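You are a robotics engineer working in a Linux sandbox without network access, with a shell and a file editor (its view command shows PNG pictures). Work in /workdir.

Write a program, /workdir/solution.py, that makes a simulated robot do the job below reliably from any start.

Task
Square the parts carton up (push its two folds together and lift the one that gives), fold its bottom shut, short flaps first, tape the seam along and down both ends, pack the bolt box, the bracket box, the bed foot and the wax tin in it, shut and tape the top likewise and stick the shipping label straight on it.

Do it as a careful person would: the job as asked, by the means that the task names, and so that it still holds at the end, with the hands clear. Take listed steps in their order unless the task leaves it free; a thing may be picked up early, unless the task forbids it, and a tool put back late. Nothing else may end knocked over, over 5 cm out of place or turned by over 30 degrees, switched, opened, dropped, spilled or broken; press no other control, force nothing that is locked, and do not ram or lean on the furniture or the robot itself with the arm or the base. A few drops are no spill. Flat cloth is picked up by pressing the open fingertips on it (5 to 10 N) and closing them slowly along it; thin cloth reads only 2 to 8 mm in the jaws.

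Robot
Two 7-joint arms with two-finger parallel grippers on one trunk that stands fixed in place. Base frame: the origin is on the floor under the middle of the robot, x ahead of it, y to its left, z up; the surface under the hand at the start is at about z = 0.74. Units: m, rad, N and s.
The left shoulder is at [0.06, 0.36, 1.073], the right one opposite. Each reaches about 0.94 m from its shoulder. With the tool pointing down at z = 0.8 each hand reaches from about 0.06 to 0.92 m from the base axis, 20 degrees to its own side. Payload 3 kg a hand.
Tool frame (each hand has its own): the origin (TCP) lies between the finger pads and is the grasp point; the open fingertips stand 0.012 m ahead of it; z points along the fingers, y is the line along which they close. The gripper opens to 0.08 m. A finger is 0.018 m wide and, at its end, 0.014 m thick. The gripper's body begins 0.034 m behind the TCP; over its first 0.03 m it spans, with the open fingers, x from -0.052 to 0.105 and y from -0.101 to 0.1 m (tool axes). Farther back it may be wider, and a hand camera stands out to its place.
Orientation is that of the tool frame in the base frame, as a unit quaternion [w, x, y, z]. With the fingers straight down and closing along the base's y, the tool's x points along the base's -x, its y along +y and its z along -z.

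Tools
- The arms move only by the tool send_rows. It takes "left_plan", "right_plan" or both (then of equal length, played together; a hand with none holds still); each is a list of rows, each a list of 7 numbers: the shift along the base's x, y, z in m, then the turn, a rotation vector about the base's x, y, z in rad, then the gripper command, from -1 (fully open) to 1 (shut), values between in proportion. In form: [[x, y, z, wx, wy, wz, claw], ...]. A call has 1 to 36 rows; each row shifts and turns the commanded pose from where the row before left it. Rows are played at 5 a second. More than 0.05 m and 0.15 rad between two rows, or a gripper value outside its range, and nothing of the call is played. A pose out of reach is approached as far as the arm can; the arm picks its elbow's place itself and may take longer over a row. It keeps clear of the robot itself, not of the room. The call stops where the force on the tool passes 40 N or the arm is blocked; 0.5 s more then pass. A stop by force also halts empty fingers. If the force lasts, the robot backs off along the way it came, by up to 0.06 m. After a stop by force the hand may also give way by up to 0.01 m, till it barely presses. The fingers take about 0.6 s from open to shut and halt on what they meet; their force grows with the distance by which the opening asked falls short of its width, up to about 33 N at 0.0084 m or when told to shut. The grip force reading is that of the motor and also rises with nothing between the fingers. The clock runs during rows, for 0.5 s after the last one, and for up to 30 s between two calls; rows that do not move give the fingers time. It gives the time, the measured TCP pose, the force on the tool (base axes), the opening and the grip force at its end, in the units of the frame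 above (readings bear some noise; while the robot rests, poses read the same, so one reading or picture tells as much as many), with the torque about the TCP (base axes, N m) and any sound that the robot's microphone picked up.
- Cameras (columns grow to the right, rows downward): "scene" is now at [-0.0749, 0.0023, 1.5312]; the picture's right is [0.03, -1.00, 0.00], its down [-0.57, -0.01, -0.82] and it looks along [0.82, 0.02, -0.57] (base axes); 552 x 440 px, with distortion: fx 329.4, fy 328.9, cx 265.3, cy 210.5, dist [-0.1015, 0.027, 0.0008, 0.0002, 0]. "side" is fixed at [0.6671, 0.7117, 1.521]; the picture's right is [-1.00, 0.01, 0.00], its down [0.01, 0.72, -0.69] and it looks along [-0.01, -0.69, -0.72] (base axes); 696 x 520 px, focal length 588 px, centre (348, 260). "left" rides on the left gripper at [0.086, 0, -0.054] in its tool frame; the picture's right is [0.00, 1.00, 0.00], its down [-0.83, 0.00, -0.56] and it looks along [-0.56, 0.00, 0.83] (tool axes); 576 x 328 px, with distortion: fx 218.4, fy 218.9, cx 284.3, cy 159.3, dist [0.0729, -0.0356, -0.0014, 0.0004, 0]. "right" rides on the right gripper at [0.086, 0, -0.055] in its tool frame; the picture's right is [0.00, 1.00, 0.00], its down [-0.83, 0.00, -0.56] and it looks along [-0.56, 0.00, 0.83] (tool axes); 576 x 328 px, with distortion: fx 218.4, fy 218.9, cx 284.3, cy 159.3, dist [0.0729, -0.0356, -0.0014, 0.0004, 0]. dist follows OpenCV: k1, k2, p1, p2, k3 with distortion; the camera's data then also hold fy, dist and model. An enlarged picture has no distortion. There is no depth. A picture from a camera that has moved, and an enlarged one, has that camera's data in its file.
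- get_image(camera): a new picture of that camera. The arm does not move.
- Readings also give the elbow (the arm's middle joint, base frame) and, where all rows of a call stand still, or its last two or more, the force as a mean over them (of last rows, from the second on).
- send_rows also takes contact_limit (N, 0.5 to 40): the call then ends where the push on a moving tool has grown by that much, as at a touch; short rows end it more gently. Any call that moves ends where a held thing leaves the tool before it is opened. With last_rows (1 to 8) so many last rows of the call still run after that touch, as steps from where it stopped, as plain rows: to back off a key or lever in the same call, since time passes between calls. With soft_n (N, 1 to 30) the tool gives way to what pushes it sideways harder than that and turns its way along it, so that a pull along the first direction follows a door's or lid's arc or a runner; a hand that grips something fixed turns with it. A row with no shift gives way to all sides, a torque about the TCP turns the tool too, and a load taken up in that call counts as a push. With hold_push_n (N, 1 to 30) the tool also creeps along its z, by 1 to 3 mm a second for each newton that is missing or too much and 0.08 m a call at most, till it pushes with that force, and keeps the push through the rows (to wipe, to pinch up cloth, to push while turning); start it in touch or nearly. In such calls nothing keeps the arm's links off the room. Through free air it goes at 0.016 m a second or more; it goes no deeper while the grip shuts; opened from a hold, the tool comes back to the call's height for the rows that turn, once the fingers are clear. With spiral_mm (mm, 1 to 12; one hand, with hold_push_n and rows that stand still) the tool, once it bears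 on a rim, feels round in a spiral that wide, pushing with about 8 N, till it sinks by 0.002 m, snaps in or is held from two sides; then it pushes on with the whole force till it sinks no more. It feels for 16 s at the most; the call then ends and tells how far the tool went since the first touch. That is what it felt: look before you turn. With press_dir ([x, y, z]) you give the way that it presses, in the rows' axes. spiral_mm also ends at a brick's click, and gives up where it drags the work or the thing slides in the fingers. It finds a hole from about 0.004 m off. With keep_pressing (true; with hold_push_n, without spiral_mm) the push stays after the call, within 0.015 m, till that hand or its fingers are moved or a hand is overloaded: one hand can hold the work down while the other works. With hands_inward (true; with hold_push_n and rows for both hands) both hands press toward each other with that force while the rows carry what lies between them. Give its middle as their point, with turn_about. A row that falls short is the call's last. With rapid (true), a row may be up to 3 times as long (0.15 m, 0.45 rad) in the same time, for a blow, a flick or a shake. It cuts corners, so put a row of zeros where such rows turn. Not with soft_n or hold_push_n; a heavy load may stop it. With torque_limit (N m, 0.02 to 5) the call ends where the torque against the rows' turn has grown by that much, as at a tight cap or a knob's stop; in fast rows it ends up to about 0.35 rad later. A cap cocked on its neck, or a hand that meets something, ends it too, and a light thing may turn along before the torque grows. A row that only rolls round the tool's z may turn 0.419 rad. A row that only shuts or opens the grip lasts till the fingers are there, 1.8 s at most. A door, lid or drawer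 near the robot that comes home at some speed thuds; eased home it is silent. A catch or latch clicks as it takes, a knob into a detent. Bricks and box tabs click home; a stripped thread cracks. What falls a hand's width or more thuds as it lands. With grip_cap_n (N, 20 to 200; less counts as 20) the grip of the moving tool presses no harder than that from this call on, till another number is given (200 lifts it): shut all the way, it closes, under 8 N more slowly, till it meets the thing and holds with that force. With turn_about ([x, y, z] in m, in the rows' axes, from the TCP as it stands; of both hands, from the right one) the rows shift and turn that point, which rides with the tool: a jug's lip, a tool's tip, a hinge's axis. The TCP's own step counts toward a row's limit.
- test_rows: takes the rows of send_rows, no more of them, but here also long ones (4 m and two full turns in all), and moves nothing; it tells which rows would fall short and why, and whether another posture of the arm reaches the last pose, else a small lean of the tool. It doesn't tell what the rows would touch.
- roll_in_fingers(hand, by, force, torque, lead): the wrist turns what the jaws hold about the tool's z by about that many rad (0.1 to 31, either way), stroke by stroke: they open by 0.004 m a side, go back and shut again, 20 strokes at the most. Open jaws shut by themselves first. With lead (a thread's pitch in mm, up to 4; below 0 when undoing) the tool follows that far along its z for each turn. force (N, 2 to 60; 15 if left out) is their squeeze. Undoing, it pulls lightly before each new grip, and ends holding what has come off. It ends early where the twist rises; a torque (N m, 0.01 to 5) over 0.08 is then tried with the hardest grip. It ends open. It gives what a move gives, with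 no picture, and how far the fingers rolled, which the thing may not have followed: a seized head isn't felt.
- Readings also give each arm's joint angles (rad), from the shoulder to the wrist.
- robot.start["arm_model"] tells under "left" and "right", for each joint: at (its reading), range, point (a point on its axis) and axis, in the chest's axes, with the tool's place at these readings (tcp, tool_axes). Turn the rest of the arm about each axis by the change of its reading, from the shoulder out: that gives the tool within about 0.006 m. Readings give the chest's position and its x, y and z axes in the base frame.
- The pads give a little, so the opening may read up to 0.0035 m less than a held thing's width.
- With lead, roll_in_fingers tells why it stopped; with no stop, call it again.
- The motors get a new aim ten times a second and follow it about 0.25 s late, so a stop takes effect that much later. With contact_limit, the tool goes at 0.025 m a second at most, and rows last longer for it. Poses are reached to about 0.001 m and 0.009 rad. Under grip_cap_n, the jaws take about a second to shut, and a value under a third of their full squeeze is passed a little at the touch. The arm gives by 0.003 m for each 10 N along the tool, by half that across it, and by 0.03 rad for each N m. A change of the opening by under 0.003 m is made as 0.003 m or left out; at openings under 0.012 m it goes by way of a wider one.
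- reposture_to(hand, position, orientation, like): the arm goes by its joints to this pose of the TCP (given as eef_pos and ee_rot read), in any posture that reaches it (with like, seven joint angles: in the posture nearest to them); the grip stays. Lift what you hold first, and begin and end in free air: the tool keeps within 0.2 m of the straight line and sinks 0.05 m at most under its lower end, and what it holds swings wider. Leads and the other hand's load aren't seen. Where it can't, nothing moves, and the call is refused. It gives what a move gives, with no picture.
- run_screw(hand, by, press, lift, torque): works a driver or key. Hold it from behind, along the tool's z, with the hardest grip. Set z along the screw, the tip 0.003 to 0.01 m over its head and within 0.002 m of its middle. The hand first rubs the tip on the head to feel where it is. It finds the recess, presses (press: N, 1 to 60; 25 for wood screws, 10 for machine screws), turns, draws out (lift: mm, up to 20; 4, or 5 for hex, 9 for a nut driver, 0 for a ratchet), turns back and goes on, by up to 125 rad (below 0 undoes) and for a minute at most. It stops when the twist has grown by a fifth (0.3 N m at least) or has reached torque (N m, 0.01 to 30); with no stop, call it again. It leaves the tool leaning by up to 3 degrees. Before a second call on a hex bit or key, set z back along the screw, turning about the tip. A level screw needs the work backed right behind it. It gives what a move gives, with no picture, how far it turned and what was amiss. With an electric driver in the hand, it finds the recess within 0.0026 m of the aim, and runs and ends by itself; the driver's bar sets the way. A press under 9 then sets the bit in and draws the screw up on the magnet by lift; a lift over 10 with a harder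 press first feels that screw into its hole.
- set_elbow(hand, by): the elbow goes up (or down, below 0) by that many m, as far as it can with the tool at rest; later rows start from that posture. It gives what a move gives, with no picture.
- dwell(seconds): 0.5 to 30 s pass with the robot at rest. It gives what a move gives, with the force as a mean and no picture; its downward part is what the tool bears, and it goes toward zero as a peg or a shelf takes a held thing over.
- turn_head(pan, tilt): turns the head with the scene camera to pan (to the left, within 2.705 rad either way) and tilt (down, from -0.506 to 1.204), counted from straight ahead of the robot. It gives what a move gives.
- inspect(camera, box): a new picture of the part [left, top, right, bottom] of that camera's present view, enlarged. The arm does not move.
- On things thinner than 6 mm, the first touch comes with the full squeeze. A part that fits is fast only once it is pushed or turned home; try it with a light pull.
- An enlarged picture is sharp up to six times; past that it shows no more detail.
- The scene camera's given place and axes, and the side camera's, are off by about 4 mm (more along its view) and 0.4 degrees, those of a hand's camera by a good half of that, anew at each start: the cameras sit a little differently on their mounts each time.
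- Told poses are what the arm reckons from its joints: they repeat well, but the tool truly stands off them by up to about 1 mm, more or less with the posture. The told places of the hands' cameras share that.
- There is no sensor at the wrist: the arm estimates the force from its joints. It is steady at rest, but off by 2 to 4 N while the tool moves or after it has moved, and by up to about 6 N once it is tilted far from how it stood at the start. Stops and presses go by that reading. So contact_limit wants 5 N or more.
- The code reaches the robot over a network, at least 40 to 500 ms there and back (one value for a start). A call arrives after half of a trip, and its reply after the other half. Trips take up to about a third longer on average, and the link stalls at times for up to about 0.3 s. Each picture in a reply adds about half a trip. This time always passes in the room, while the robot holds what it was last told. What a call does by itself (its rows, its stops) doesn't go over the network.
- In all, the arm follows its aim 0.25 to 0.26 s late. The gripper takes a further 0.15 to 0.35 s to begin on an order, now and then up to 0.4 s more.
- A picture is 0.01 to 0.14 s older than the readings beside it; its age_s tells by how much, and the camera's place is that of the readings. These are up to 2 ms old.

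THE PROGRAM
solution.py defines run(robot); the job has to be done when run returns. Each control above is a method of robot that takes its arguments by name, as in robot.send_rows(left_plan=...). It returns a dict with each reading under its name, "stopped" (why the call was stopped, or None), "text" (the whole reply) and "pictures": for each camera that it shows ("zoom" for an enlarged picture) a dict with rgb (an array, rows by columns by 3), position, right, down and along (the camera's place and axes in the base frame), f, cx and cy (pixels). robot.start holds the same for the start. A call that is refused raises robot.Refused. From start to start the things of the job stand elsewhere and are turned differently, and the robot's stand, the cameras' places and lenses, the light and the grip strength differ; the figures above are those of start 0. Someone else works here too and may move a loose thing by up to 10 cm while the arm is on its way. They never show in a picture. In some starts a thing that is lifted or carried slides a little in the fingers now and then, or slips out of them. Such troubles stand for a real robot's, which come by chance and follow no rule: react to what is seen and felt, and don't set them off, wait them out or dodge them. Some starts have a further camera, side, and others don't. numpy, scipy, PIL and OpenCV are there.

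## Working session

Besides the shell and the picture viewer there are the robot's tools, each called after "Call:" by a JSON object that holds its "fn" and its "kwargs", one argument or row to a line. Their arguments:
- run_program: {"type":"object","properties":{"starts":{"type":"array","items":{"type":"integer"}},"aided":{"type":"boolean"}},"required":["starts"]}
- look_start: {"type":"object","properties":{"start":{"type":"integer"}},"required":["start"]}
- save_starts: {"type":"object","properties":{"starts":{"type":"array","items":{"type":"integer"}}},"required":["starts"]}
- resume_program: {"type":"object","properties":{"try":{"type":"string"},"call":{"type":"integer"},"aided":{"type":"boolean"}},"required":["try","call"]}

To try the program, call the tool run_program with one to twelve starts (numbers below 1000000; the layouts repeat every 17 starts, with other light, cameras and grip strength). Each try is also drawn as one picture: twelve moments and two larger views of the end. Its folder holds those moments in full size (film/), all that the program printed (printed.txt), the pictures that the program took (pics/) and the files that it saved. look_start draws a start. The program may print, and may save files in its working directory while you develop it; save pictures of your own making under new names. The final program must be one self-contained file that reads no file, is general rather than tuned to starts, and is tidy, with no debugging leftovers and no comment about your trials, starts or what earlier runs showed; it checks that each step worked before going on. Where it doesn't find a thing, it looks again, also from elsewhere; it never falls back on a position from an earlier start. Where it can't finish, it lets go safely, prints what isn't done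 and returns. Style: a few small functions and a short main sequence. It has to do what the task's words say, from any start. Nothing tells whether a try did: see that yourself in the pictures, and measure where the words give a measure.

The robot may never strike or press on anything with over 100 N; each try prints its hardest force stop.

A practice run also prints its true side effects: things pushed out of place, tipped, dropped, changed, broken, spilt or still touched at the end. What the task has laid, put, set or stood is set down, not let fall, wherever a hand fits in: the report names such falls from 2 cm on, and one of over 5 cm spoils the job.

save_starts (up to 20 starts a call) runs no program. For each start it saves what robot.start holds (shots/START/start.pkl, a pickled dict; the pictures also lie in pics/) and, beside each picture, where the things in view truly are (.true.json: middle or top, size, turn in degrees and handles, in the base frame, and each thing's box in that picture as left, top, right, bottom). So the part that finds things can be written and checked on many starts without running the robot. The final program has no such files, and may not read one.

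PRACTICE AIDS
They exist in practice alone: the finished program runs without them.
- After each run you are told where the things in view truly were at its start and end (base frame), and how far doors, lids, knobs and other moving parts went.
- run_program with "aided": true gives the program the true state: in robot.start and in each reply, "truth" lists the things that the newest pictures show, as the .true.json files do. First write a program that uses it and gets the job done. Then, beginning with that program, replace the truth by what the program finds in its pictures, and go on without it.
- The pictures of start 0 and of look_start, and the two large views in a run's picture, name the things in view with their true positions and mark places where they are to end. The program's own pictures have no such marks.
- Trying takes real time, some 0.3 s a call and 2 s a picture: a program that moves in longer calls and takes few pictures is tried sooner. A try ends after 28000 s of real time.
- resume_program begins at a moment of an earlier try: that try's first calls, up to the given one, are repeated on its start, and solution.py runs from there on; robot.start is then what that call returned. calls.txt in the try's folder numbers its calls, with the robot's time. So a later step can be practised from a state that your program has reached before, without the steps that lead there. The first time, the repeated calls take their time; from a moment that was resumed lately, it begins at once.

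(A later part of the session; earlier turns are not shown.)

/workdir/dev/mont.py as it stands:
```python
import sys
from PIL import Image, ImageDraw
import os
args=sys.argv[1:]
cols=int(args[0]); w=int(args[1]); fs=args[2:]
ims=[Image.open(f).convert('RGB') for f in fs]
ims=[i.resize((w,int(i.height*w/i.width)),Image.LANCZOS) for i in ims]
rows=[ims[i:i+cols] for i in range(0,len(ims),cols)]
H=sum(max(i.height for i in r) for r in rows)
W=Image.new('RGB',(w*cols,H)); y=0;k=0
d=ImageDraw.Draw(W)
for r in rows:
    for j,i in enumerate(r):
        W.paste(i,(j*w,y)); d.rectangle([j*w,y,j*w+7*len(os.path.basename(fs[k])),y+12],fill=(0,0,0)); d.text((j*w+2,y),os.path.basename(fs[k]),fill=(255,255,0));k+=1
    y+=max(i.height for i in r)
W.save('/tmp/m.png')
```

Call:
{"fn": "run_program", "kwargs": {
  "starts": [14],
  "aided": true
}}

```text
start 14: the program ran to its end; ended at 80 s after 62 calls; force stops 0; side effects: none; picture: runs/005_start14/film.png
truly, at the start (base frame, m): parts carton middle [0.715, 0.095, 0.742], turned -90.0 degrees; bolt box middle [0.91, 0.174, 0.756], turned -165.0 degrees; parts carton inside top [0.67, 0.095, 0.818], turned -90.0 degrees; bracket box middle [0.879, -0.418, 0.757], turned 89.0 degrees; bed foot middle [0.792, 0.47, 0.758], turned 39.0 degrees; wax tin middle [0.799, -0.483, 0.752], turned 31.0 degrees; shipping label middle [0.856, 0.33, 0.815], turned -90.0 degrees; parts carton right bottom flap middle [0.63, -0.09, 0.744], turned to -0.0 degrees (shut 90.0, open 0.0); parts carton back bottom flap middle [0.626, -0.055, 0.751], turned to 0.0 degrees (shut 90.0, open 0.0); parts carton right wall middle [0.715, -0.09, 0.744], turned to 2.0 degrees (shut 90.0, open 0.0); parts carton back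 wall middle [0.715, -0.055, 0.751], turned to 178.0 degrees (shut 90.0, open 0.0); parts carton left bottom flap middle [0.63, 0.13, 0.748], turned to 0.0 degrees (shut 90.0, open 0.0); red tape gun middle [0.764, -0.271, 0.769], turned 10.0 degrees; parts carton front bottom flap middle [0.626, 0.095, 0.742], turned to 0.0 degrees (shut 90.0, open 0.0); parts carton left wall middle [0.715, 0.13, 0.748], turned to 2.0 degrees (shut 90.0, open 0.0); parts carton back top flap middle [0.804, -0.055, 0.751], turned to 0.0 degrees (shut 90.0, open 0.0)
truly, at the end (base frame, m): parts carton middle [0.703, 0.109, 0.742], turned -90.0 degrees; bolt box middle [0.91, 0.174, 0.756], turned -165.0 degrees; parts carton inside top [0.658, 0.11, 0.818], turned -90.0 degrees; bracket box middle [0.879, -0.418, 0.757], turned 89.0 degrees; bed foot middle [0.792, 0.47, 0.758], turned 39.0 degrees; wax tin middle [0.799, -0.483, 0.752], turned 31.0 degrees; shipping label middle [0.856, 0.33, 0.815], turned -90.0 degrees; parts carton left wall middle [0.703, 0.145, 0.748], turned to 2.0 degrees (shut 90.0, open 0.0); parts carton left top flap middle [0.788, 0.144, 0.748], turned to 0.0 degrees (shut 90.0, open 0.0); parts carton left bottom flap middle [0.618, 0.145, 0.748], turned to 0.0 degrees (shut 90.0, open 0.0); parts carton front top flap middle [0.792, 0.109, 0.742], turned to 0.0 degrees (shut 90.0, open 0.0); parts carton front bottom flap middle [0.614, 0.11, 0.742], turned to 0.0 degrees (shut 90.0, open 0.0); parts carton right wall middle [0.703, -0.076, 0.744], turned to 2.0 degrees (shut 90.0, open 0.0); red tape gun middle [0.764, -0.271, 0.769], turned 10.0 degrees; parts carton back wall middle [0.703, -0.04, 0.751], turned to 178.0 degrees (shut 90.0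, open 0.0); label feeder middle [0.886, 0.33, 0.777], turned -90.0 degrees
truly, parts that move: parts carton right bottom flap turns from 90 (shut) to 0 (open) degrees: -0 at the start, -0 to -0 on the way, -0 at the end; parts carton back bottom flap turns from 90 (shut) to 0 (open) degrees: 0 at the start, 0 to 0.2 on the way, 0.2 at the end; parts carton right wall turns from 90 (shut) to 0 (open) degrees: 2 at the start, 2 to 2 on the way, 2 at the end; parts carton back wall turns from 90 (shut) to 0 (open) degrees: 178 at the start, 178 to 178 on the way, 178 at the end; parts carton left bottom flap turns from 90 (shut) to 0 (open) degrees: 0 at the start, 0 to 0 on the way, 0 at the end; parts carton front bottom flap turns from 90 (shut) to 0 (open) degrees: 0 at the start, 0 to 0 on the way, 0 at the end; parts carton left wall turns from 90 (shut) to 0 (open) degrees: 2 at the start, 2 to 2 on the way, 2 at the end; parts carton back top flap turns from 90 (shut) to 0 (open) degrees: 0 at the start, 0 to 0 on the way, 0 at the end
3, 0.109, 0.742] y-90.0 t0; back T=0; backW=178; front B=0; front T=0; left B=0; left T=0; leftW=2; right B=-0; rightW=2
[23 t=58.0]  r: p=[ 0.7037 -0.0497  0.898 ] F=[-1.1 -0.3 -0.2] gap=0.0  
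   T s2_75 parts carton:[0.703, 0.109, 0.742] y-90.0 t0; back B=0; back T=0; backW=178; front B=0; front T=0; left B=0; left T=0; leftW=2; rightW=2
[24 t=61.5]  r: p=[ 0.7044 -0.0103  0.9037] F=[-1.6 -0.1  0.4] gap=0.0  
   T s2_90 parts carton:[0.703, 0.109, 0.742] y-90.0 t0; back B=0; back T=0; backW=178; front B=0; front T=0; left B=0; left T=0; leftW=2; rightW=2
[25 t=66.7]  r: p=[ 0.7038 -0.1609  0.9246] F=[-0.9 -0.2  0.6] gap=0.0  
   T s3 parts carton:[0.703, 0.109, 0.742] y-90.0 t0; backW=178; front B=0; front T=0; left B=0; left T=0; leftW=2; rightW=2
     {'name': 'parts carton', 'centre': [0.703, 0.109, 0.742], 'size': [0.22, 0.101, 0.004], 'yaw': -90.0, 'tilt': 0, 'foot_top_z': [0.74, 0.743]}
     {'name': 'parts carton back wall', 'centre': [0.703, -0.04, 0.751], 'moves': 'turns', 'axis': [-1.0, 0.0, 0.0], 'pivot': [0.702, -0.15, 0.749], 'now': 178.0, 'shut_open': [90.0, 0.0]}
     {'name': 'parts carton front bottom flap', 'centre': [0.614, 0.11, 0.742], 'handles': [[0.584, 0.145, 0.742]], 'moves': 'turns', 'axis': [0.0, 1.0, 0.0], 'pivot': [0.652, 0.11, 0.742], 'now': 0.0, 'shut_open': [90.0, 0.0]}
     {'name': 'parts carton front top flap', 'centre': [0.792, 0.109, 0.742], 'handles': [[0.821, 0.109, 0.742]], 'moves': 'turns', 'axis': [0.0, -1.0, 0.0], 'pivot': [0.754, 0.109, 0.742], 'now': 0.0, 'shut_open': [90.0, 0.0]}
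     {'name': 'parts carton inside', 'top': [0.658, 0.11, 0.818], 'size': [0.208, 0.138], 'yaw': -90.0}
     {'name': 'parts carton left bottom flap', 'centre': [0.618, 0.145, 0.748], 'handles': [[0.588, 0.121, 0.749]], 'moves': 'turns', 'axis': [0.0, -1.0, 0.03], 'pivot': [0.656, 0.145, 0.748], 'now': 0.0, 'shut_open': [90.0, 0.0]}
     {'name': 'parts carton left top flap', 'centre': [0.788, 0.144, 0.748], 'handles': [[0.818, 0.144, 0.748]], 'moves': 'turns', 'axis': [0.0, 1.0, -0.03], 'pivot': [0.75, 0.144, 0.748], 'now': 0.0, 'shut_open': [90.0, 0.0]}
     {'name': 'parts carton left wall', 'centre': [0.703, 0.145, 0.748], 'moves': 'turns', 'axis': [-1.0, 0.0, 0.0], 'pivot': [0.703, 0.07, 0.749], 'now': 2.0, 'shut_open': [90.0, 0.0]}
     {'name': 'parts carton right wall', 'centre': [0.703, -0.076, 0.744], 'moves': 'turns', 'axis': [-1.0, 0.0, 0.0], 'pivot': [0.703, -0.001, 0.743], 'now': 2.0, 'shut_open': [90.0, 0.0]}
   T s4
```

```bash
cd /workdir; head -40 runs/005_start14/printed.txt | cut -c1-200
```

```text
[1 t=2.5]  l: p=[0.7149 0.0595 0.8119] F=[-0.2 -0.4 -3.7] gap=0.08 r: p=[ 0.4997 -0.3993  1.0004] F=[ 0.2 -0.5  0.2] gap=0.08  
[2 t=3.9]  l: p=[0.7151 0.06   0.7722] F=[ 0.   1.  -2.8] gap=0.08  
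[3 t=6.3]  l: p=[0.7157 0.0601 0.7647] F=[ 1.6 -1.3 -1.5] gap=0.08 ERR 0.013  stopped in row 8 (left hand): the force on the tool changed by as much as was asked; the commanded pose now lies on the ro
   T d0 parts carton:[0.715, 0.095, 0.742] y-90.0 t0; back B=0; back T=0; backW=178; front B=0; front T=0; left B=0; left T=0; leftW=2; rightW=2
[4 t=10.3]  l: p=[0.6299 0.0897 0.7647] F=[ 1.5  0.  -2.5] gap=0.08  
[5 t=11.8]  l: p=[0.6311 0.09   0.8641] F=[-0.3 -0.8 -6.3] gap=0.08  
   T d1 parts carton:[0.703, 0.098, 0.742] y-90.0 t0; back B=0; backW=178; front B=0; front T=0; left B=0; left T=0; leftW=2; right B=-0; rightW=2
[6 t=17.2]  l: p=[0.7021 0.2469 0.8589] F=[ 0.1  0.4 -0.3] gap=0.0 r: p=[ 0.7024 -0.1923  0.8623] F=[-0.3 -0.4  0.4] gap=0.0  
[7 t=20.0]  l: p=[0.7038 0.235  0.7607] F=[-2.2 -0.6  5.7] gap=0.0 r: p=[ 0.7026 -0.1818  0.7555] F=[ 0.3 -0.1 -0.4] gap=0.0  
   T s0 parts carton:[0.703, 0.098, 0.742] y-90.0 t0; back B=0; back T=0; backW=178; front B=0; front T=0; left B=0; left T=0; leftW=2
[8 t=22.3]  l: p=[0.7048 0.2308 0.7613] F=[-1.8  5.6 12.6] gap=0.0 ERR 0.006 r: p=[ 0.7037 -0.1754  0.755 ] F=[ 0.2  0.3 -0.3] gap=0.0  
[9 t=23.4]  r: p=[ 0.7033 -0.1744  0.7544] F=[-0.2 -0.1  0.4] gap=0.0  
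   T None parts carton:[0.703, 0.098, 0.742] y-90.0 t0; back B=0; back T=0; backW=178; front B=0; front T=0; left B=0; left T=0; leftW=2
[10 t=25.2]  r: p=[ 0.7025 -0.1718  0.7552] F=[ 0.1 -0.5 -0.3] gap=0.0  
   T None parts carton:[0.703, 0.098, 0.742] y-90.0 t0; back B=0; back T=0; backW=178; front B=0; front T=0; left B=0; left T=0; leftW=2
[11 t=26.8]  r: p=[ 0.7033 -0.1698  0.7554] F=[ 0.3 -0.4  0.1] gap=0.0  
   T None parts carton:[0.703, 0.099, 0.742] y-90.0 t0; back B=0; back T=0; backW=178; front B=0; front T=0; left B=0; left T=0; leftW=2
[12 t=28.4]  r: p=[ 0.7028 -0.1687  0.7547] F=[ 0.2 -0.4  0. ] gap=0.0  
   T None parts carton:[0.703, 0.1, 0.742] y-90.0 t0; back B=0; back T=0; backW=178; front B=0; front T=0; left B=0; left T=0; leftW=2
[13 t=30.3]  r: p=[ 0.7033 -0.1661  0.7551] F=[-0.1  0.  -0.1] gap=0.0  
   T None parts carton:[0.703, 0.103, 0.742] y-90.0 t0; back B=0; back T=0; backW=178; front B=0; front T=0; left B=0; left T=0; leftW=2
[14 t=32.1]  r: p=[ 0.7027 -0.1639  0.7548] F=[-0.1 -0.1  0.1] gap=0.0  
   T None parts carton:[0.703, 0.105, 0.742] y-90.0 t0; back B=0; back T=0; backW=178; front B=0; front T=0; left B=0; left T=0; leftW=2
[15 t=33.7]  r: p=[ 0.7024 -0.1623  0.7552] F=[-0.2  0.4  0.2] gap=0.0  
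   T None parts carton:[0.703, 0.107, 0.742] y-90.0 t0; back B=0; back T=0; backW=178; front B=0; front T=0; left B=0; left T=0; leftW=2
[16 t=35.5]  r: p=[ 0.7037 -0.1597  0.7544] F=[-0.2 -0.2  0.7] gap=0.0  
   T None parts carton:[0.703, 0.109, 0.742] y-90.0 t0; back B=0; back T=0; backW=178; front B=0; front T=0; left B=0; left T=0; leftW=2
   T s1 parts carton:[0.703, 0.109, 0.742] y-90.0 t0; back B=0; back T=0; backW=178; front B=0; front T=0; left B=0; left T=0; leftW=2
[17 t=38.5]  r: p=[ 0.7028 -0.159   0.7679] F=[0.4 0.1 0.1] gap=0.0  
   T s2_5 parts carton:[0.703, 0.109, 0.742] y-90.0 t0; back B=0; back T=0; backW=178; front B=0; front T=0; left B=0; left T=0; leftW=2
[18 t=41.0]  r: p=[ 0.7047 -0.1579  0.7804] F=[ 0.3 -0.2 -1. ] gap=0.0  
   T s2_10 parts carton:[0.703, 0.109, 0.742] y-90.0 t0; back B=0; back T=0; backW=178; front B=0; front T=0; left B=0; left T=0; leftW=2; right B=-0
[19 t=44.1]  r: p=[ 0.7027 -0.1502  0.8049] F=[ 0.1  0.6 -0.4] gap=0.0  
   T s2_20 parts carton:[0.703, 0.109, 0.742] y-90.0 t0; back T=0; backW=178; front T=0; left B=0; left T=0; leftW=2; right B=-0; rightW=2
[20 t=47.3]  r: p=[ 0.7043 -0.1397  0.8296] F=[-0.3  0.1 -0.1] gap=0.0  
   T s2_30 parts carton:[0.703, 0.109, 0.742] y-90.0 t0; back B=0; back T=0; backW=178; front B=0; front T=0; left B=0; left T=0; leftW=2; right B=-0
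[21 t=50.8]  r: p=[ 0.7034 -0.1159  0.8601] F=[-0.1  0.2  0.2] gap=0.0  
   T s2_45 parts carton:[0.703, 0.109, 0.742] y-90.0 t0; back T=0; backW=178; front B=0; front T=0; left B=0; left T=0; leftW=2; right B=-0; rightW=2
[22 t=54.3]  r: p=[ 0.7032 -0.0851  0.8831] F=[-0.6 -0.2  0.1] gap=0.0  
   T s2_60 parts carton:[0.703, 0.109, 0.742] y-90.0 t0; back T=0; backW=178; front B=0; front T=0; left B=0; left T=0; leftW=2; right B=-0; rightW=2
```

```bash
cd /workdir; grep -m1 "stopped in" runs/005_start14/printed.txt | cut -c90-; cat > dev/base.py <<'EOF'
import numpy as np, cv2, pickle, json, time
from scipy.spatial.transform import Rotation as Rot
np.set_printoptions(precision=4, suppress=True, linewidth=200)
A = np.array
_LOG=open('log.txt','w')
def log(*a): print(*a,file=_LOG,flush=True)
def unit(v): v=A(v,float); return v/np.linalg.norm(v)
def q2R(q): return Rot.from_quat([q[1],q[2],q[3],q[0]]).as_matrix()
def R2q(R): q=Rot.from_matrix(R).as_quat(); return [float(q[3]),float(q[0]),float(q[1]),float(q[2])]
def rv(v): return Rot.from_rotvec(v).as_matrix()
def rx(d): return rv([np.radians(d),0,0])
def ry(d): return rv([0,np.radians(d),0])
def rz(d): return rv([0,0,np.radians(d)])
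DOWN=np.diag([-1.,1,-1])
def frame(z,x):
    z=unit(z); x=A(x,float); x=unit(x-z*(x@z)); return np.column_stack([x,np.cross(z,x),z])
def tip(p,R): return (A(p,float)-0.012*R[:,2],R)
HANDS=('left','right')
class Rig:
    def __init__(s,robot):
        s.r=robot; s.last=robot.start; s.n=0
        if 'left_eef_pos' not in s.last: s.last=robot.dwell(seconds=0.5)
        s.cmd={h:s.pose(h) for h in HANDS}
        s.grip={h:(-1. if s.last[h+'_finger_gap']>0.075 else 1.) for h in HANDS}
    def pose(s,h): return A(s.last[h+'_eef_pos']),q2R(s.last[h+'_ee_rot'])
    def F(s,h): return A(s.last[h+'_wrist_force'])
    def go(s,left=None,right=None,speed=0.04,turn=0.13,lg=None,rg=None,n=1,tag=None,quiet=False,**kw):
        """targets: (p,R) or list of them; n = min rows per segment"""
        T={'left':left,'right':right}; G={'left':lg,'right':rg}
        hs=[h for h in T if T[h] is not None or G[h] is not None]
        for h in hs:
            if G[h] is not None: s.grip[h]=G[h]
            if T[h] is None: T[h]=s.cmd[h]
            if not isinstance(T[h],list): T[h]=[T[h]]
        K=max(len(T[h]) for h in hs)
        rows={h:[] for h in hs}; cur=dict(s.cmd)
        for k in range(K):
            st={}; N=n
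            for h in hs:
                p,R=T[h][min(k,len(T[h])-1)]; p0,R0=cur[h]
                p=p0 if p is None else A(p,float); R=R0 if R is None else R
                d=p-p0; w=Rot.from_matrix(R@R0.T).as_rotvec(); st[h]=np.r_[d,w]; cur[h]=(p,R)
                N=max(N,int(np.ceil(max(np.linalg.norm(d)/speed,np.linalg.norm(w)/turn)-1e-6)))
            for h in hs: rows[h]+=[[*map(float,st[h]/N),float(s.grip[h])]]*N
        N=len(rows[hs[0]])
        for k in range(0,N,36):
            s.last=s.r.send_rows(**{h+'_plan':rows[h][k:k+36] for h in hs},**kw); s.n+=1
            if s.last['stopped']: break
        for h in hs:
            p,R=s.pose(h)
            bad=np.linalg.norm(p-cur[h][0])>0.015 or Rot.from_matrix(R@cur[h][1].T).magnitude()>0.1
            s.cmd[h]=(p,R) if s.last['stopped'] or bad or 'hold_push_n' in kw or 'soft_n' in kw else cur[h]
        if not quiet or s.last['stopped']: s.log(tag,hs,cur)
        return s.last
    def log(s,tag,hs,T=None):
        o=f"[t={s.last['t']:.1f}] {tag or ''} "
        for h in hs:
            p,R=s.pose(h)
            o+=f"{h[0]}:{p.round(4)} F={s.F(h).round(1)} g={s.last[h+'_finger_gap']} "
            if T:
                e=np.linalg.norm(p-T[h][0])
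                if e>0.003: o+=f"ERR {e:.3f} "
                e=Rot.from_matrix(R@T[h][1].T).magnitude()
                if e>0.03: o+=f"RERR {e:.3f} "
        snd=[l for l in s.last['text'].split('\n') if 'sound' in l or 'short' in l or 'reach' in l]
        log(o,(s.last['stopped'] or '')[:110],*snd)
    def repost(s,h,pose,like=None):
        kw={'like':[float(v) for v in like]} if like is not None else {}
        s.last=s.r.reposture_to(hand=h,position=[float(v) for v in pose[0]],orientation=R2q(pose[1]),**kw)
        s.cmd[h]=s.pose(h); s.log('repost',[h])
    def pic(s,cam,name=None,box=None):
        r=s.r.inspect(camera=cam,box=box) if box is not None else s.r.get_image(camera=cam)
        P=r['pictures']['zoom' if box is not None else cam]
        if name:
            cv2.imwrite(name+'.png',P['rgb'][:,:,::-1]); pickle.dump((P,r.get('truth'),s.pose('left'),s.pose('right')),open(name+'.pkl','wb'))
        return P
def cam_pose(target,dist,look,down):
    al=A([-0.56,0,0.83]); dn=A([-0.83,0,-0.56])
    Ct=frame(al,dn); Cw=frame(look,down)
    R=Cw@Ct.T
    c=A(target)-unit(look)*dist
    return c-R@A([0.086,0,-0.054]),R
def truth(g,name=None,cams=('side','scene'),show=('carton',),full=False):
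    T={}
    for c in cams:
        r=g.r.get_image(camera=c)
        t=r.get('truth') or []
        if isinstance(t,dict): t=t.get('things',[])
        for x in t: T[x['name']]=x
        if name: cv2.imwrite(f'{name}_{c}.png',r['pictures'][c]['rgb'][:,:,::-1])
    o=[]
    for k in sorted(T):
        x=T[k]
        if not any(w in k for w in show): continue
        kk=k.replace('parts carton','').replace(' flap','').replace(' bottom','B').replace(' top','T').replace(' wall','W').replace('left','l').replace('right','r').replace('front','f').replace('back','b').strip()
        if full: log('    ',x)
        elif 'now' in x: o.append(f"{kk}={x['now']:.0f}")
        elif 'centre' in x: o.append(f"{kk}:{x['centre']} y{x['yaw']} t{x['tilt']}")
    log('   T',name or '',' '.join(o))
    return T
EOF
cat > dev/e2.py <<'EOF'
def run(robot):
    g=Rig(robot)
    g.go(left=tip([0.715,0.06,0.76],DOWN),right=([0.5,-0.4,1.0],DOWN))
    g.go(left=tip([0.715,0.06,0.7505],DOWN),speed=0.003)
    p=g.cmd['left'][0]
    g.go(left=(p+[-0.085,0.03,0],DOWN),speed=0.01)
    g.go(left=(p+[-0.085,0.03,0.1],DOWN))
    T=truth(g,'d1')
    c=T['parts carton']['centre']
    x=c[0]; yl=c[1]+0.11; yr=c[1]-0.26
    RL=rz(-90)@DOWN   # tool x -> +y
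    RR=rz(90)@DOWN
    g.go(left=tip([x,yl+0.03,0.85],RL),right=tip([x,yr-0.03,0.85],RR),lg=1,rg=1)
    g.go(left=tip([x,yl+0.02,0.743],RL),right=tip([x,yr-0.02,0.743],RR),speed=0.02)
    g.go(left=tip([x,yl+0.010,0.743],RL),right=tip([x,yr-0.012,0.743],RR),speed=0.005)
    for i in range(8):
        g.go(right=tip([x,yr-0.010+i*0.002,0.743],RR),speed=0.002)
        if abs(g.last['right_wrist_force'][1])>10: break
    truth(g,'s1')
    p0=g.cmd['right'][0]+0.012*RR[:,2]
    for a in (5,10,20,30,45,60,75):
        RL=rx(-min(28,a*0.5))@rz(-90)@DOWN
        a=np.radians(a)
        g.go(left=tip([x,yl+0.010,0.743+0.009*abs(RL[2,0])],RL),right=tip(p0+[0,0.149*(1-np.cos(a)),0.149*np.sin(a)],RR),speed=0.005)
        truth(g,'s2_%d'%round(np.degrees(a)),cams=('scene',))
    p=g.pose('right')[0]
    g.go(right=(p+[0,-0.15,0.02],RR),speed=0.01)
    truth(g,'s3')
    robot.dwell(seconds=10)
    truth(g,'s4',full=True)
EOF
cat dev/base.py dev/e2.py > solution.py
```

```text
row 8 (left hand): the force on the tool changed by as much as was asked; the commanded pose now lies on the row's line, as far along as the tool got
```

Call:
{"fn": "run_program", "kwargs": {
  "starts": [14],
  "aided": true
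}}

```text
start 14: the program ran to its end; ended at 61 s after 37 calls; force stops 0; side effects: none; picture: runs/006_start14/film.png
truly, at the start (base frame, m): parts carton middle [0.715, 0.095, 0.742], turned -90.0 degrees; bolt box middle [0.91, 0.174, 0.756], turned -165.0 degrees; parts carton inside top [0.67, 0.095, 0.818], turned -90.0 degrees; bracket box middle [0.879, -0.418, 0.757], turned 89.0 degrees; bed foot middle [0.792, 0.47, 0.758], turned 39.0 degrees; wax tin middle [0.799, -0.483, 0.752], turned 31.0 degrees; shipping label middle [0.856, 0.33, 0.815], turned -90.0 degrees; parts carton right bottom flap middle [0.63, -0.09, 0.744], turned to -0.0 degrees (shut 90.0, open 0.0); parts carton back bottom flap middle [0.626, -0.055, 0.751], turned to 0.0 degrees (shut 90.0, open 0.0); parts carton right wall middle [0.715, -0.09, 0.744], turned to 2.0 degrees (shut 90.0, open 0.0); parts carton back wall middle [0.715, -0.055, 0.751], turned to 178.0 degrees (shut 90.0, open 0.0); parts carton left bottom flap middle [0.63, 0.13, 0.748], turned to 0.0 degrees (shut 90.0, open 0.0); red tape gun middle [0.764, -0.271, 0.769], turned 10.0 degrees; parts carton front bottom flap middle [0.626, 0.095, 0.742], turned to 0.0 degrees (shut 90.0, open 0.0); parts carton left wall middle [0.715, 0.13, 0.748], turned to 2.0 degrees (shut 90.0, open 0.0); parts carton back top flap middle [0.804, -0.055, 0.751], turned to 0.0 degrees (shut 90.0, open 0.0)
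truly, at the end (base frame, m): parts carton middle [0.643, 0.113, 0.742], turned -91.0 degrees; bolt box middle [0.91, 0.174, 0.756], turned -165.0 degrees; parts carton inside top [0.598, 0.114, 0.818], turned -91.0 degrees; bracket box middle [0.879, -0.418, 0.757], turned 89.0 degrees; bed foot middle [0.792, 0.47, 0.758], turned 39.0 degrees; wax tin middle [0.799, -0.483, 0.752], turned 31.0 degrees; shipping label middle [0.856, 0.33, 0.815], turned -90.0 degrees; parts carton left wall middle [0.644, 0.158, 0.78], turned to 27.3 degrees (shut 90.0, open 0.0); parts carton left bottom flap middle [0.559, 0.159, 0.78], turned to -0.0 degrees (shut 90.0, open 0.0); parts carton left top flap middle [0.728, 0.156, 0.78], turned to 0.0 degrees (shut 90.0, open 0.0); parts carton front bottom flap middle [0.554, 0.115, 0.743], turned to 1.2 degrees (shut 90.0, open 0.0); parts carton front top flap middle [0.732, 0.112, 0.742], turned to 0.6 degrees (shut 90.0, open 0.0); parts carton right wall middle [0.64, -0.064, 0.776], turned to 27.3 degrees (shut 90.0, open 0.0); parts carton back wall middle [0.641, -0.02, 0.814], turned to 152.7 degrees (shut 90.0, open 0.0); parts carton right top flap middle [0.725, -0.066, 0.776], turned to -0.1 degrees (shut 90.0, open 0.0); parts carton right bottom flap middle [0.555, -0.063, 0.776], turned to -0.0 degrees (shut 90.0, open 0.0)
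truly, parts that move: parts carton right bottom flap turns from 90 (shut) to 0 (open) degrees: -0 at the start, -0 to -0 on the way, -0 at the end; parts carton back bottom flap turns from 90 (shut) to 0 (open) degrees: 0 at the start, 0 to 0 on the way, -0 at the end; parts carton right wall turns from 90 (shut) to 0 (open) degrees: 2 at the start, 2 to 82 on the way, 27.3 at the end; parts carton back wall turns from 90 (shut) to 0 (open) degrees: 178 at the start, 97.9 to 178 on the way, 152.7 at the end; parts carton left bottom flap turns from 90 (shut) to 0 (open) degrees: 0 at the start, 0 to 0 on the way, -0 at the end; parts carton front bottom flap turns from 90 (shut) to 0 (open) degrees: 0 at the start, 0 to 1.2 on the way, 1.2 at the end; parts carton left wall turns from 90 (shut) to 0 (open) degrees: 2 at the start, 2 to 82.1 on the way, 27.3 at the end; parts carton back top flap turns from 90 (shut) to 0 (open) degrees: 0 at the start, 0 to 0 on the way, 0 at the end
```

```bash
cd /workdir; cat $(ls -d runs/*/|tail -1)log.txt | cut -c1-220
```

```text
[t=3.5]  l:[0.7151 0.0604 0.772 ] F=[ 1.3  0.2 -3.9] g=0.08 r:[ 0.5001 -0.3995  1.0001] F=[-0.1 -0.1 -0.4] g=0.08  
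[t=5.1]  l:[0.7153 0.0601 0.7645] F=[ 0.3 -1.9 -0.2] g=0.0798  
[t=8.0]  l:[0.6305 0.0904 0.7645] F=[3.3 1.2 1.4] g=0.08  
[t=10.3]  l:[0.6299 0.0898 0.8618] F=[ 0.8  0.5 -3.6] g=0.08  
   T d1 :[0.64, 0.121, 0.742] y-93.0 t0 bB=0 bT=0 bW=178 fB=0 fT=0 lB=0 lT=0 lW=2 rW=2
[t=15.1]  l:[0.6405 0.261  0.8621] F=[ 1.  -2.7 -3.2] g=0.0 r:[ 0.6402 -0.1681  0.8623] F=[-0.1 -0.7 -0.3] g=0.0  
[t=17.2]  l:[0.6405 0.2512 0.7551] F=[-0.7  0.6 -1.8] g=0.0 r:[ 0.641  -0.1576  0.7556] F=[0.7 0.5 0.1] g=0.0  
[t=18.4]  l:[0.6408 0.2409 0.7551] F=[ 0.6  0.7 -3.4] g=0.0 r:[ 0.6399 -0.1496  0.7553] F=[-0.1 -0.6 -0.3] g=0.0  
[t=19.5]  r:[ 0.6409 -0.1483  0.7555] F=[ 0.2 -1.8 -0.2] g=0.0  
[t=20.5]  r:[ 0.641  -0.147   0.7553] F=[ 0.4 -3.8 -0.2] g=0.0  
[t=21.6]  r:[ 0.6411 -0.1464  0.7555] F=[ 0.4 -5.4 -0.1] g=0.0  
[t=22.7]  r:[ 0.6417 -0.1455  0.7556] F=[ 0.8 -7.   0.3] g=0.0 ERR 0.003  
[t=23.7]  r:[ 0.6412 -0.144   0.7553] F=[ 0.8 -8.8  0.9] g=0.0 ERR 0.003  
[t=24.8]  r:[ 0.6419 -0.143   0.7554] F=[  0.9 -11.    0.8] g=0.0 ERR 0.004  
   T s1 :[0.64, 0.126, 0.742] y-93.0 t0 bB=0 bT=0 bW=178 fB=0 fT=0 lB=0 lT=0 lW=2
[t=27.3]  l:[0.6408 0.2463 0.7551] F=[-2.7 10.1 -4.3] g=0.0 ERR 0.005 r:[ 0.6416 -0.1422  0.768 ] F=[  0.8 -10.7   0.1] g=0.0 ERR 0.004  
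   T s2_5 :[0.64, 0.126, 0.746] y-93.0 t2 bB=0 bT=0 bW=178 fB=0 fT=0 lB=0 lT=0 lW=2
[t=29.4]  l:[0.6413 0.2468 0.7551] F=[-1.3 11.  -4.3] g=0.0 ERR 0.005 r:[ 0.6421 -0.1415  0.7807] F=[  0.6 -11.5   0.1] g=0.0 ERR 0.005  
   T s2_10 :[0.641, 0.126, 0.75] y-93.0 t4 bB=0 bT=0 bW=178 fB=0 fT=0 lB=0 lT=0 lW=2
[t=32.0]  l:[0.641  0.2496 0.7549] F=[ 0.1 13.7 -5.3] g=0.0 ERR 0.007 r:[ 0.6427 -0.1367  0.8066] F=[  0.6 -13.9   1.1] g=0.0 ERR 0.007  
   T s2_20 :[0.641, 0.129, 0.758] y-93.0 t8 bB=0 bT=0 bW=178 fB=0 fT=0 lB=0 lT=0 lW=2
[t=34.6]  l:[0.641  0.2544 0.755 ] F=[ 0.  19.1 -6.5] g=0.0 ERR 0.011 r:[ 0.6436 -0.1283  0.8307] F=[  0.9 -19.9   3.9] g=0.0 ERR 0.010  
   T s2_30 :[0.641, 0.134, 0.766] y-93.0 t11 bB=0 bT=0 bW=178 fB=0 fT=0 lB=0 lT=0 lW=2
[t=37.6]  l:[0.6411 0.2485 0.7578] F=[ 0.5  5.7 -4.9] g=0.0 ERR 0.003 r:[ 0.6422 -0.0969  0.8626] F=[ 0.8 -5.9  3.5] g=0.0 ERR 0.003  
   T s2_45 :[0.64, 0.125, 0.745] y-93.0 t2 bB=-0 bT=0 bW=130 fB=1 fT=-0 lB=-0 lT=0 lW=50 rB=0
[t=40.6]  l:[0.6403 0.2475 0.7575] F=[ 0.   1.6 -2.1] g=0.0 r:[ 0.6411 -0.0649  0.8857] F=[ 0.9 -4.1  0.7] g=0.0  
   T s2_60 :[0.638, 0.122, 0.746] y-94.0 t2 bT=0 bW=113 fB=1 fT=-0 lB=-0 lT=0 lW=67 rB=0 rW=67
[t=43.6]  l:[0.6404 0.2476 0.7575] F=[-0.1  1.5 -2.4] g=0.0 r:[ 0.641  -0.0273  0.9004] F=[ 0.5 -2.8  0.7] g=0.0  
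   T s2_75 :[0.637, 0.12, 0.746] y-94.0 t1 bB=-0 bT=0 bW=98 fB=1 fT=-0 lB=-0 lT=0 lW=82 rB=0
[t=48.2]  r:[ 0.6421 -0.1755  0.9214] F=[-0.3  0.8  0.5] g=0.0  
   T s3 :[0.643, 0.113, 0.742] y-91.0 t0 bW=153 fB=1 fT=1 lB=-0 lT=0 lW=27 rB=-0 rT=-0 rW=27
     {'name': 'parts carton', 'centre': [0.643, 0.113, 0.742], 'size': [0.22, 0.101, 0.004], 'yaw': -91.0, 'tilt': 0, 'foot_top_z': [0.74, 0.743]}
     {'name': 'parts carton back wall', 'centre': [0.641, -0.02, 0.814], 'moves': 'turns', 'axis': [-1.0, 0.02, 0.0], 'pivot': [0.639, -0.13, 0.812], 'now': 152.7, 'shut_open': [90.0, 0.0]}
     {'name': 'parts carton front bottom flap', 'centre': [0.554, 0.115, 0.743], 'handles': [[0.525, 0.151, 0.743]], 'moves': 'turns', 'axis': [0.02, 1.0, 0.0], 'pivot': [0.592, 0.114, 0.742], 'now': 1.2, 'shut_open': [9
     {'name': 'parts carton front top flap', 'centre': [0.732, 0.112, 0.742], 'handles': [[0.761, 0.111, 0.742]], 'moves': 'turns', 'axis': [-0.02, -1.0, 0.0], 'pivot': [0.693, 0.112, 0.742], 'now': 0.6, 'shut_open': [90
     {'name': 'parts carton inside', 'top': [0.598, 0.114, 0.818], 'size': [0.208, 0.138], 'yaw': -91.0}
     {'name': 'parts carton left bottom flap', 'centre': [0.559, 0.159, 0.78], 'handles': [[0.528, 0.138, 0.791]], 'moves': 'turns', 'axis': [-0.01, -0.89, 0.46], 'pivot': [0.597, 0.158, 0.78], 'now': -0.0, 'shut_open': 
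     {'name': 'parts carton left top flap', 'centre': [0.728, 0.156, 0.78], 'handles': [[0.758, 0.156, 0.78]], 'moves': 'turns', 'axis': [0.01, 0.89, -0.46], 'pivot': [0.69, 0.157, 0.78], 'now': 0.0, 'shut_open': [90.0, 
     {'name': 'parts carton left wall', 'centre': [0.644, 0.158, 0.78], 'moves': 'turns', 'axis': [-1.0, 0.02, 0.0], 'pivot': [0.642, 0.09, 0.813], 'now': 27.3, 'shut_open': [90.0, 0.0]}
     {'name': 'parts carton right bottom flap', 'centre': [0.555, -0.063, 0.776], 'handles': [[0.526, -0.041, 0.765]], 'moves': 'turns', 'axis': [0.01, 0.89, -0.46], 'pivot': [0.593, -0.063, 0.776], 'now': -0.0, 'shut_op
     {'name': 'parts carton right top flap', 'centre': [0.725, -0.066, 0.776], 'handles': [[0.755, -0.066, 0.776]], 'moves': 'turns', 'axis': [-0.01, -0.89, 0.46], 'pivot': [0.687, -0.065, 0.776], 'now': -0.1, 'shut_open
     {'name': 'parts carton right wall', 'centre': [0.64, -0.064, 0.776], 'moves': 'turns', 'axis': [-1.0, 0.02, 0.0], 'pivot': [0.641, 0.003, 0.743], 'now': 27.3, 'shut_open': [90.0, 0.0]}
   T s4 
```

```bash
cd /workdir; cat > dev/e4.py <<'EOF'
def run(robot):
    g=Rig(robot)
    x=0.641
    y0=0.003+0.011
    def P(a,press=0):
        a=np.radians(a)
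        return (A([x,y0-0.15*np.cos(a)-0.003-0.025,0.747+0.15*np.sin(a)-0.034-press]),DOWN)
    g.go(right=([x,-0.19,0.92],DOWN))
    g.go(right=([x,-0.18,0.785],DOWN))
    g.go(right=[P(a,-0.002) for a in range(30,81,5)],speed=0.01)
    truth(g,'a80',cams=('scene',))
    g.go(right=P(80,0.006),speed=0.002)
    p,R=g.cmd['left']
    g.go(left=[(p+[0,0.03,0.02],R),(p+[-0.1,0.2,0.25],R)])
    truth(g,'b80')
    for top in (110,130,150):
        a0=80 if top==110 else 100
        g.go(right=[P(a,0.005) for a in range(a0,top+1,5)],speed=0.01)
        truth(g,'c%d'%top)
        if top==110: continue
        p,R=g.cmd['right']
        g.go(right=[P(a,-0.003) for a in range(top,89,-5)],speed=0.01)
        truth(g,'d%d'%top,cams=('scene',))
    p,R=g.cmd['right']
    g.go(right=(p+[0,-0.1,0.1],R),speed=0.01)
    truth(g,'e')
    robot.dwell(seconds=20)
    truth(g,'f',cams=('scene',))
EOF
cat dev/base.py dev/e4.py > solution.py
```

```text
(no output)
```

Call:
{"fn": "resume_program", "kwargs": {
  "try": "006_start14",
  "call": 35,
  "aided": true
}}

```text
start 14: the program ran to its end; ended at 133 s after 26 calls; force stops 2, the hardest at 42 N; side effects: none; picture: runs/007_start14/film.png
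truly, at the start (base frame, m): parts carton middle [0.715, 0.095, 0.742], turned -90.0 degrees; bolt box middle [0.91, 0.174, 0.756], turned -165.0 degrees; parts carton inside top [0.67, 0.095, 0.818], turned -90.0 degrees; bracket box middle [0.879, -0.418, 0.757], turned 89.0 degrees; bed foot middle [0.792, 0.47, 0.758], turned 39.0 degrees; wax tin middle [0.799, -0.483, 0.752], turned 31.0 degrees; shipping label middle [0.856, 0.33, 0.815], turned -90.0 degrees; parts carton right bottom flap middle [0.63, -0.09, 0.744], turned to -0.0 degrees (shut 90.0, open 0.0); parts carton back bottom flap middle [0.626, -0.055, 0.751], turned to 0.0 degrees (shut 90.0, open 0.0); parts carton right wall middle [0.715, -0.09, 0.744], turned to 2.0 degrees (shut 90.0, open 0.0); parts carton back wall middle [0.715, -0.055, 0.751], turned to 178.0 degrees (shut 90.0, open 0.0); parts carton left bottom flap middle [0.63, 0.13, 0.748], turned to 0.0 degrees (shut 90.0, open 0.0); red tape gun middle [0.764, -0.271, 0.769], turned 10.0 degrees; parts carton front bottom flap middle [0.626, 0.095, 0.742], turned to 0.0 degrees (shut 90.0, open 0.0); parts carton left wall middle [0.715, 0.13, 0.748], turned to 2.0 degrees (shut 90.0, open 0.0); parts carton back top flap middle [0.804, -0.055, 0.751], turned to 0.0 degrees (shut 90.0, open 0.0)
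truly, at the end (base frame, m): parts carton middle [0.645, 0.206, 0.742], turned -90.0 degrees; bolt box middle [0.91, 0.174, 0.756], turned -165.0 degrees; parts carton inside top [0.601, 0.206, 0.818], turned -90.0 degrees; bracket box middle [0.879, -0.418, 0.757], turned 89.0 degrees; bed foot middle [0.792, 0.47, 0.758], turned 39.0 degrees; wax tin middle [0.799, -0.483, 0.752], turned 31.0 degrees; shipping label middle [0.856, 0.33, 0.815], turned -90.0 degrees; parts carton right wall middle [0.644, 0.021, 0.753], turned to 8.6 degrees (shut 90.0, open 0.0); parts carton back wall middle [0.644, 0.057, 0.768], turned to 171.4 degrees (shut 90.0, open 0.0); parts carton right bottom flap middle [0.559, 0.022, 0.753], turned to -0.0 degrees (shut 90.0, open 0.0); parts carton right top flap middle [0.729, 0.021, 0.753], turned to -0.1 degrees (shut 90.0, open 0.0); parts carton back bottom flap middle [0.556, 0.058, 0.768], turned to -0.0 degrees (shut 90.0, open 0.0); parts carton back top flap middle [0.733, 0.057, 0.768], turned to 0.0 degrees (shut 90.0, open 0.0); red tape gun middle [0.764, -0.271, 0.769], turned 10.0 degrees; parts carton left bottom flap middle [0.561, 0.242, 0.757], turned to -0.0 degrees (shut 90.0, open 0.0); parts carton left wall middle [0.646, 0.242, 0.757], turned to 8.6 degrees (shut 90.0, open 0.0)
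truly, parts that move: parts carton right bottom flap turns from 90 (shut) to 0 (open) degrees: -0 at the start, -0 to -0 on the way, -0 at the end; parts carton back bottom flap turns from 90 (shut) to 0 (open) degrees: 0 at the start, 0 to 0 on the way, -0 at the end; parts carton right wall turns from 90 (shut) to 0 (open) degrees: 2 at the start, 2 to 82.1 on the way, 8.6 at the end; parts carton back wall turns from 90 (shut) to 0 (open) degrees: 178 at the start, 97.9 to 178 on the way, 171.4 at the end; parts carton left bottom flap turns from 90 (shut) to 0 (open) degrees: 0 at the start, 0 to 0 on the way, -0 at the end; parts carton front bottom flap turns from 90 (shut) to 0 (open) degrees: 0 at the start, 0 to 1.2 on the way, 0.7 at the end; parts carton left wall turns from 90 (shut) to 0 (open) degrees: 2 at the start, 2 to 82.1 on the way, 8.6 at the end; parts carton back top flap turns from 90 (shut) to 0 (open) degrees: 0 at the start, 0 to 0 on the way, 0 at the end
```

```bash
cd /workdir; cat $(ls -d runs/*/|tail -1)log.txt | cut -c1-220
```

```text
[t=63.6]  r:[ 0.6411 -0.19    0.9201] F=[1. 0. 0.] g=0.0  
[t=65.3]  r:[ 0.6414 -0.1797  0.7851] F=[-1.3 -0.6  0.1] g=0.0  
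[t=70.5]  r:[ 0.6458 -0.0684  0.8703] F=[-1.8 -4.8  7.3] g=0.0088 ERR 0.030 RERR 0.032  stopped in row 22 (right hand): the force on the tool passed its limit at 40 N (the readings are from after th
   T a80 :[0.645, 0.132, 0.742] y-90.0 t0 bT=0 bW=119 fB=1 fT=1 lB=-0 lT=0 lW=61 rB=-0 rW=61
[t=74.8]  r:[ 0.6471 -0.0494  0.8758] F=[-1.9 -3.   4.8] g=0.0 ERR 0.024  stopped in row 15 (right hand): the force on the tool passed its limit at 42 N (the readings are from after th
[t=77.7]  l:[0.5423 0.4561 1.0089] F=[ 1.5  0.1 -1.9] g=0.0 ERR 0.009  
   T b80 :[0.646, 0.184, 0.742] y-90.0 t0 bB=-0 bT=0 bW=151 fB=1 fT=1 lW=29 rB=-0 rT=-0 rW=29
[t=82.6]  r:[0.6406 0.0374 0.8477] F=[-0.1 -1.   0.8] g=0.0  
   T c110 :[0.646, 0.184, 0.742] y-90.0 t0 bB=-0 bT=0 bW=151 fB=1 fT=1 lW=29 rB=-0 rT=-0 rW=29
[t=87.7]  r:[0.6409 0.0824 0.8217] F=[-1.2 -0.2  1.3] g=0.0  
   T c130 :[0.646, 0.186, 0.742] y-90.0 t0 bB=-0 bT=0 bW=156 fB=1 fT=1 lW=24 rB=-0 rT=-0 rW=24
[t=93.1]  r:[ 0.6411 -0.0138  0.865 ] F=[0.3 1.  0. ] g=0.0  
   T d130 :[0.646, 0.186, 0.742] y-90.0 t0 bB=-0 bT=0 bW=156 fB=1 fT=1 lW=24 rB=-0 rT=-0 rW=24
[t=99.1]  r:[0.6402 0.116  0.782 ] F=[ 0.1 -0.2  0.3] g=0.0  
   T c150 :[0.645, 0.206, 0.742] y-90.0 t0 bB=-0 bT=0 bW=172 fB=1 fT=1 lW=8 rB=-0 rT=-0 rW=8
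[t=106.1]  r:[ 0.6407 -0.0143  0.8656] F=[-0.1  0.3  0.1] g=0.0  
   T d150 :[0.645, 0.206, 0.742] y-90.0 t0 bB=-0 bT=0 bW=171 fB=1 fT=1 lW=9 rB=-0 rT=-0 rW=9
[t=110.5]  r:[ 0.6404 -0.1137  0.966 ] F=[0.1 0.5 0.3] g=0.0  
   T e :[0.645, 0.206, 0.742] y-90.0 t0 bB=-0 bT=0 bW=171 fB=1 lB=-0 lW=9 rB=-0 rW=9
   T f :[0.645, 0.206, 0.742] y-90.0 t0 bB=-0 bT=0 bW=171 fB=1 lB=-0 lW=9 rB=-0 rW=9
```

```bash
cd /workdir; cd $(ls -d runs/*/|tail -1); ls film; python3 ../../dev/mont.py 3 640 ../006_start14/s2_45_scene.png ../006_start14/s2_75_scene.png ../006_start14/s3_side.png a80_scene.png b80_side.png $(ls film/*|sed -n 7p)
```

```text
00_0s.png
01_10s.png
02_28s.png
03_41s.png
04_60s.png
05_71s.png
06_79s.png
07_89s.png
08_99s.png
09_106s.png
10_132s.png
11_133s.png
```

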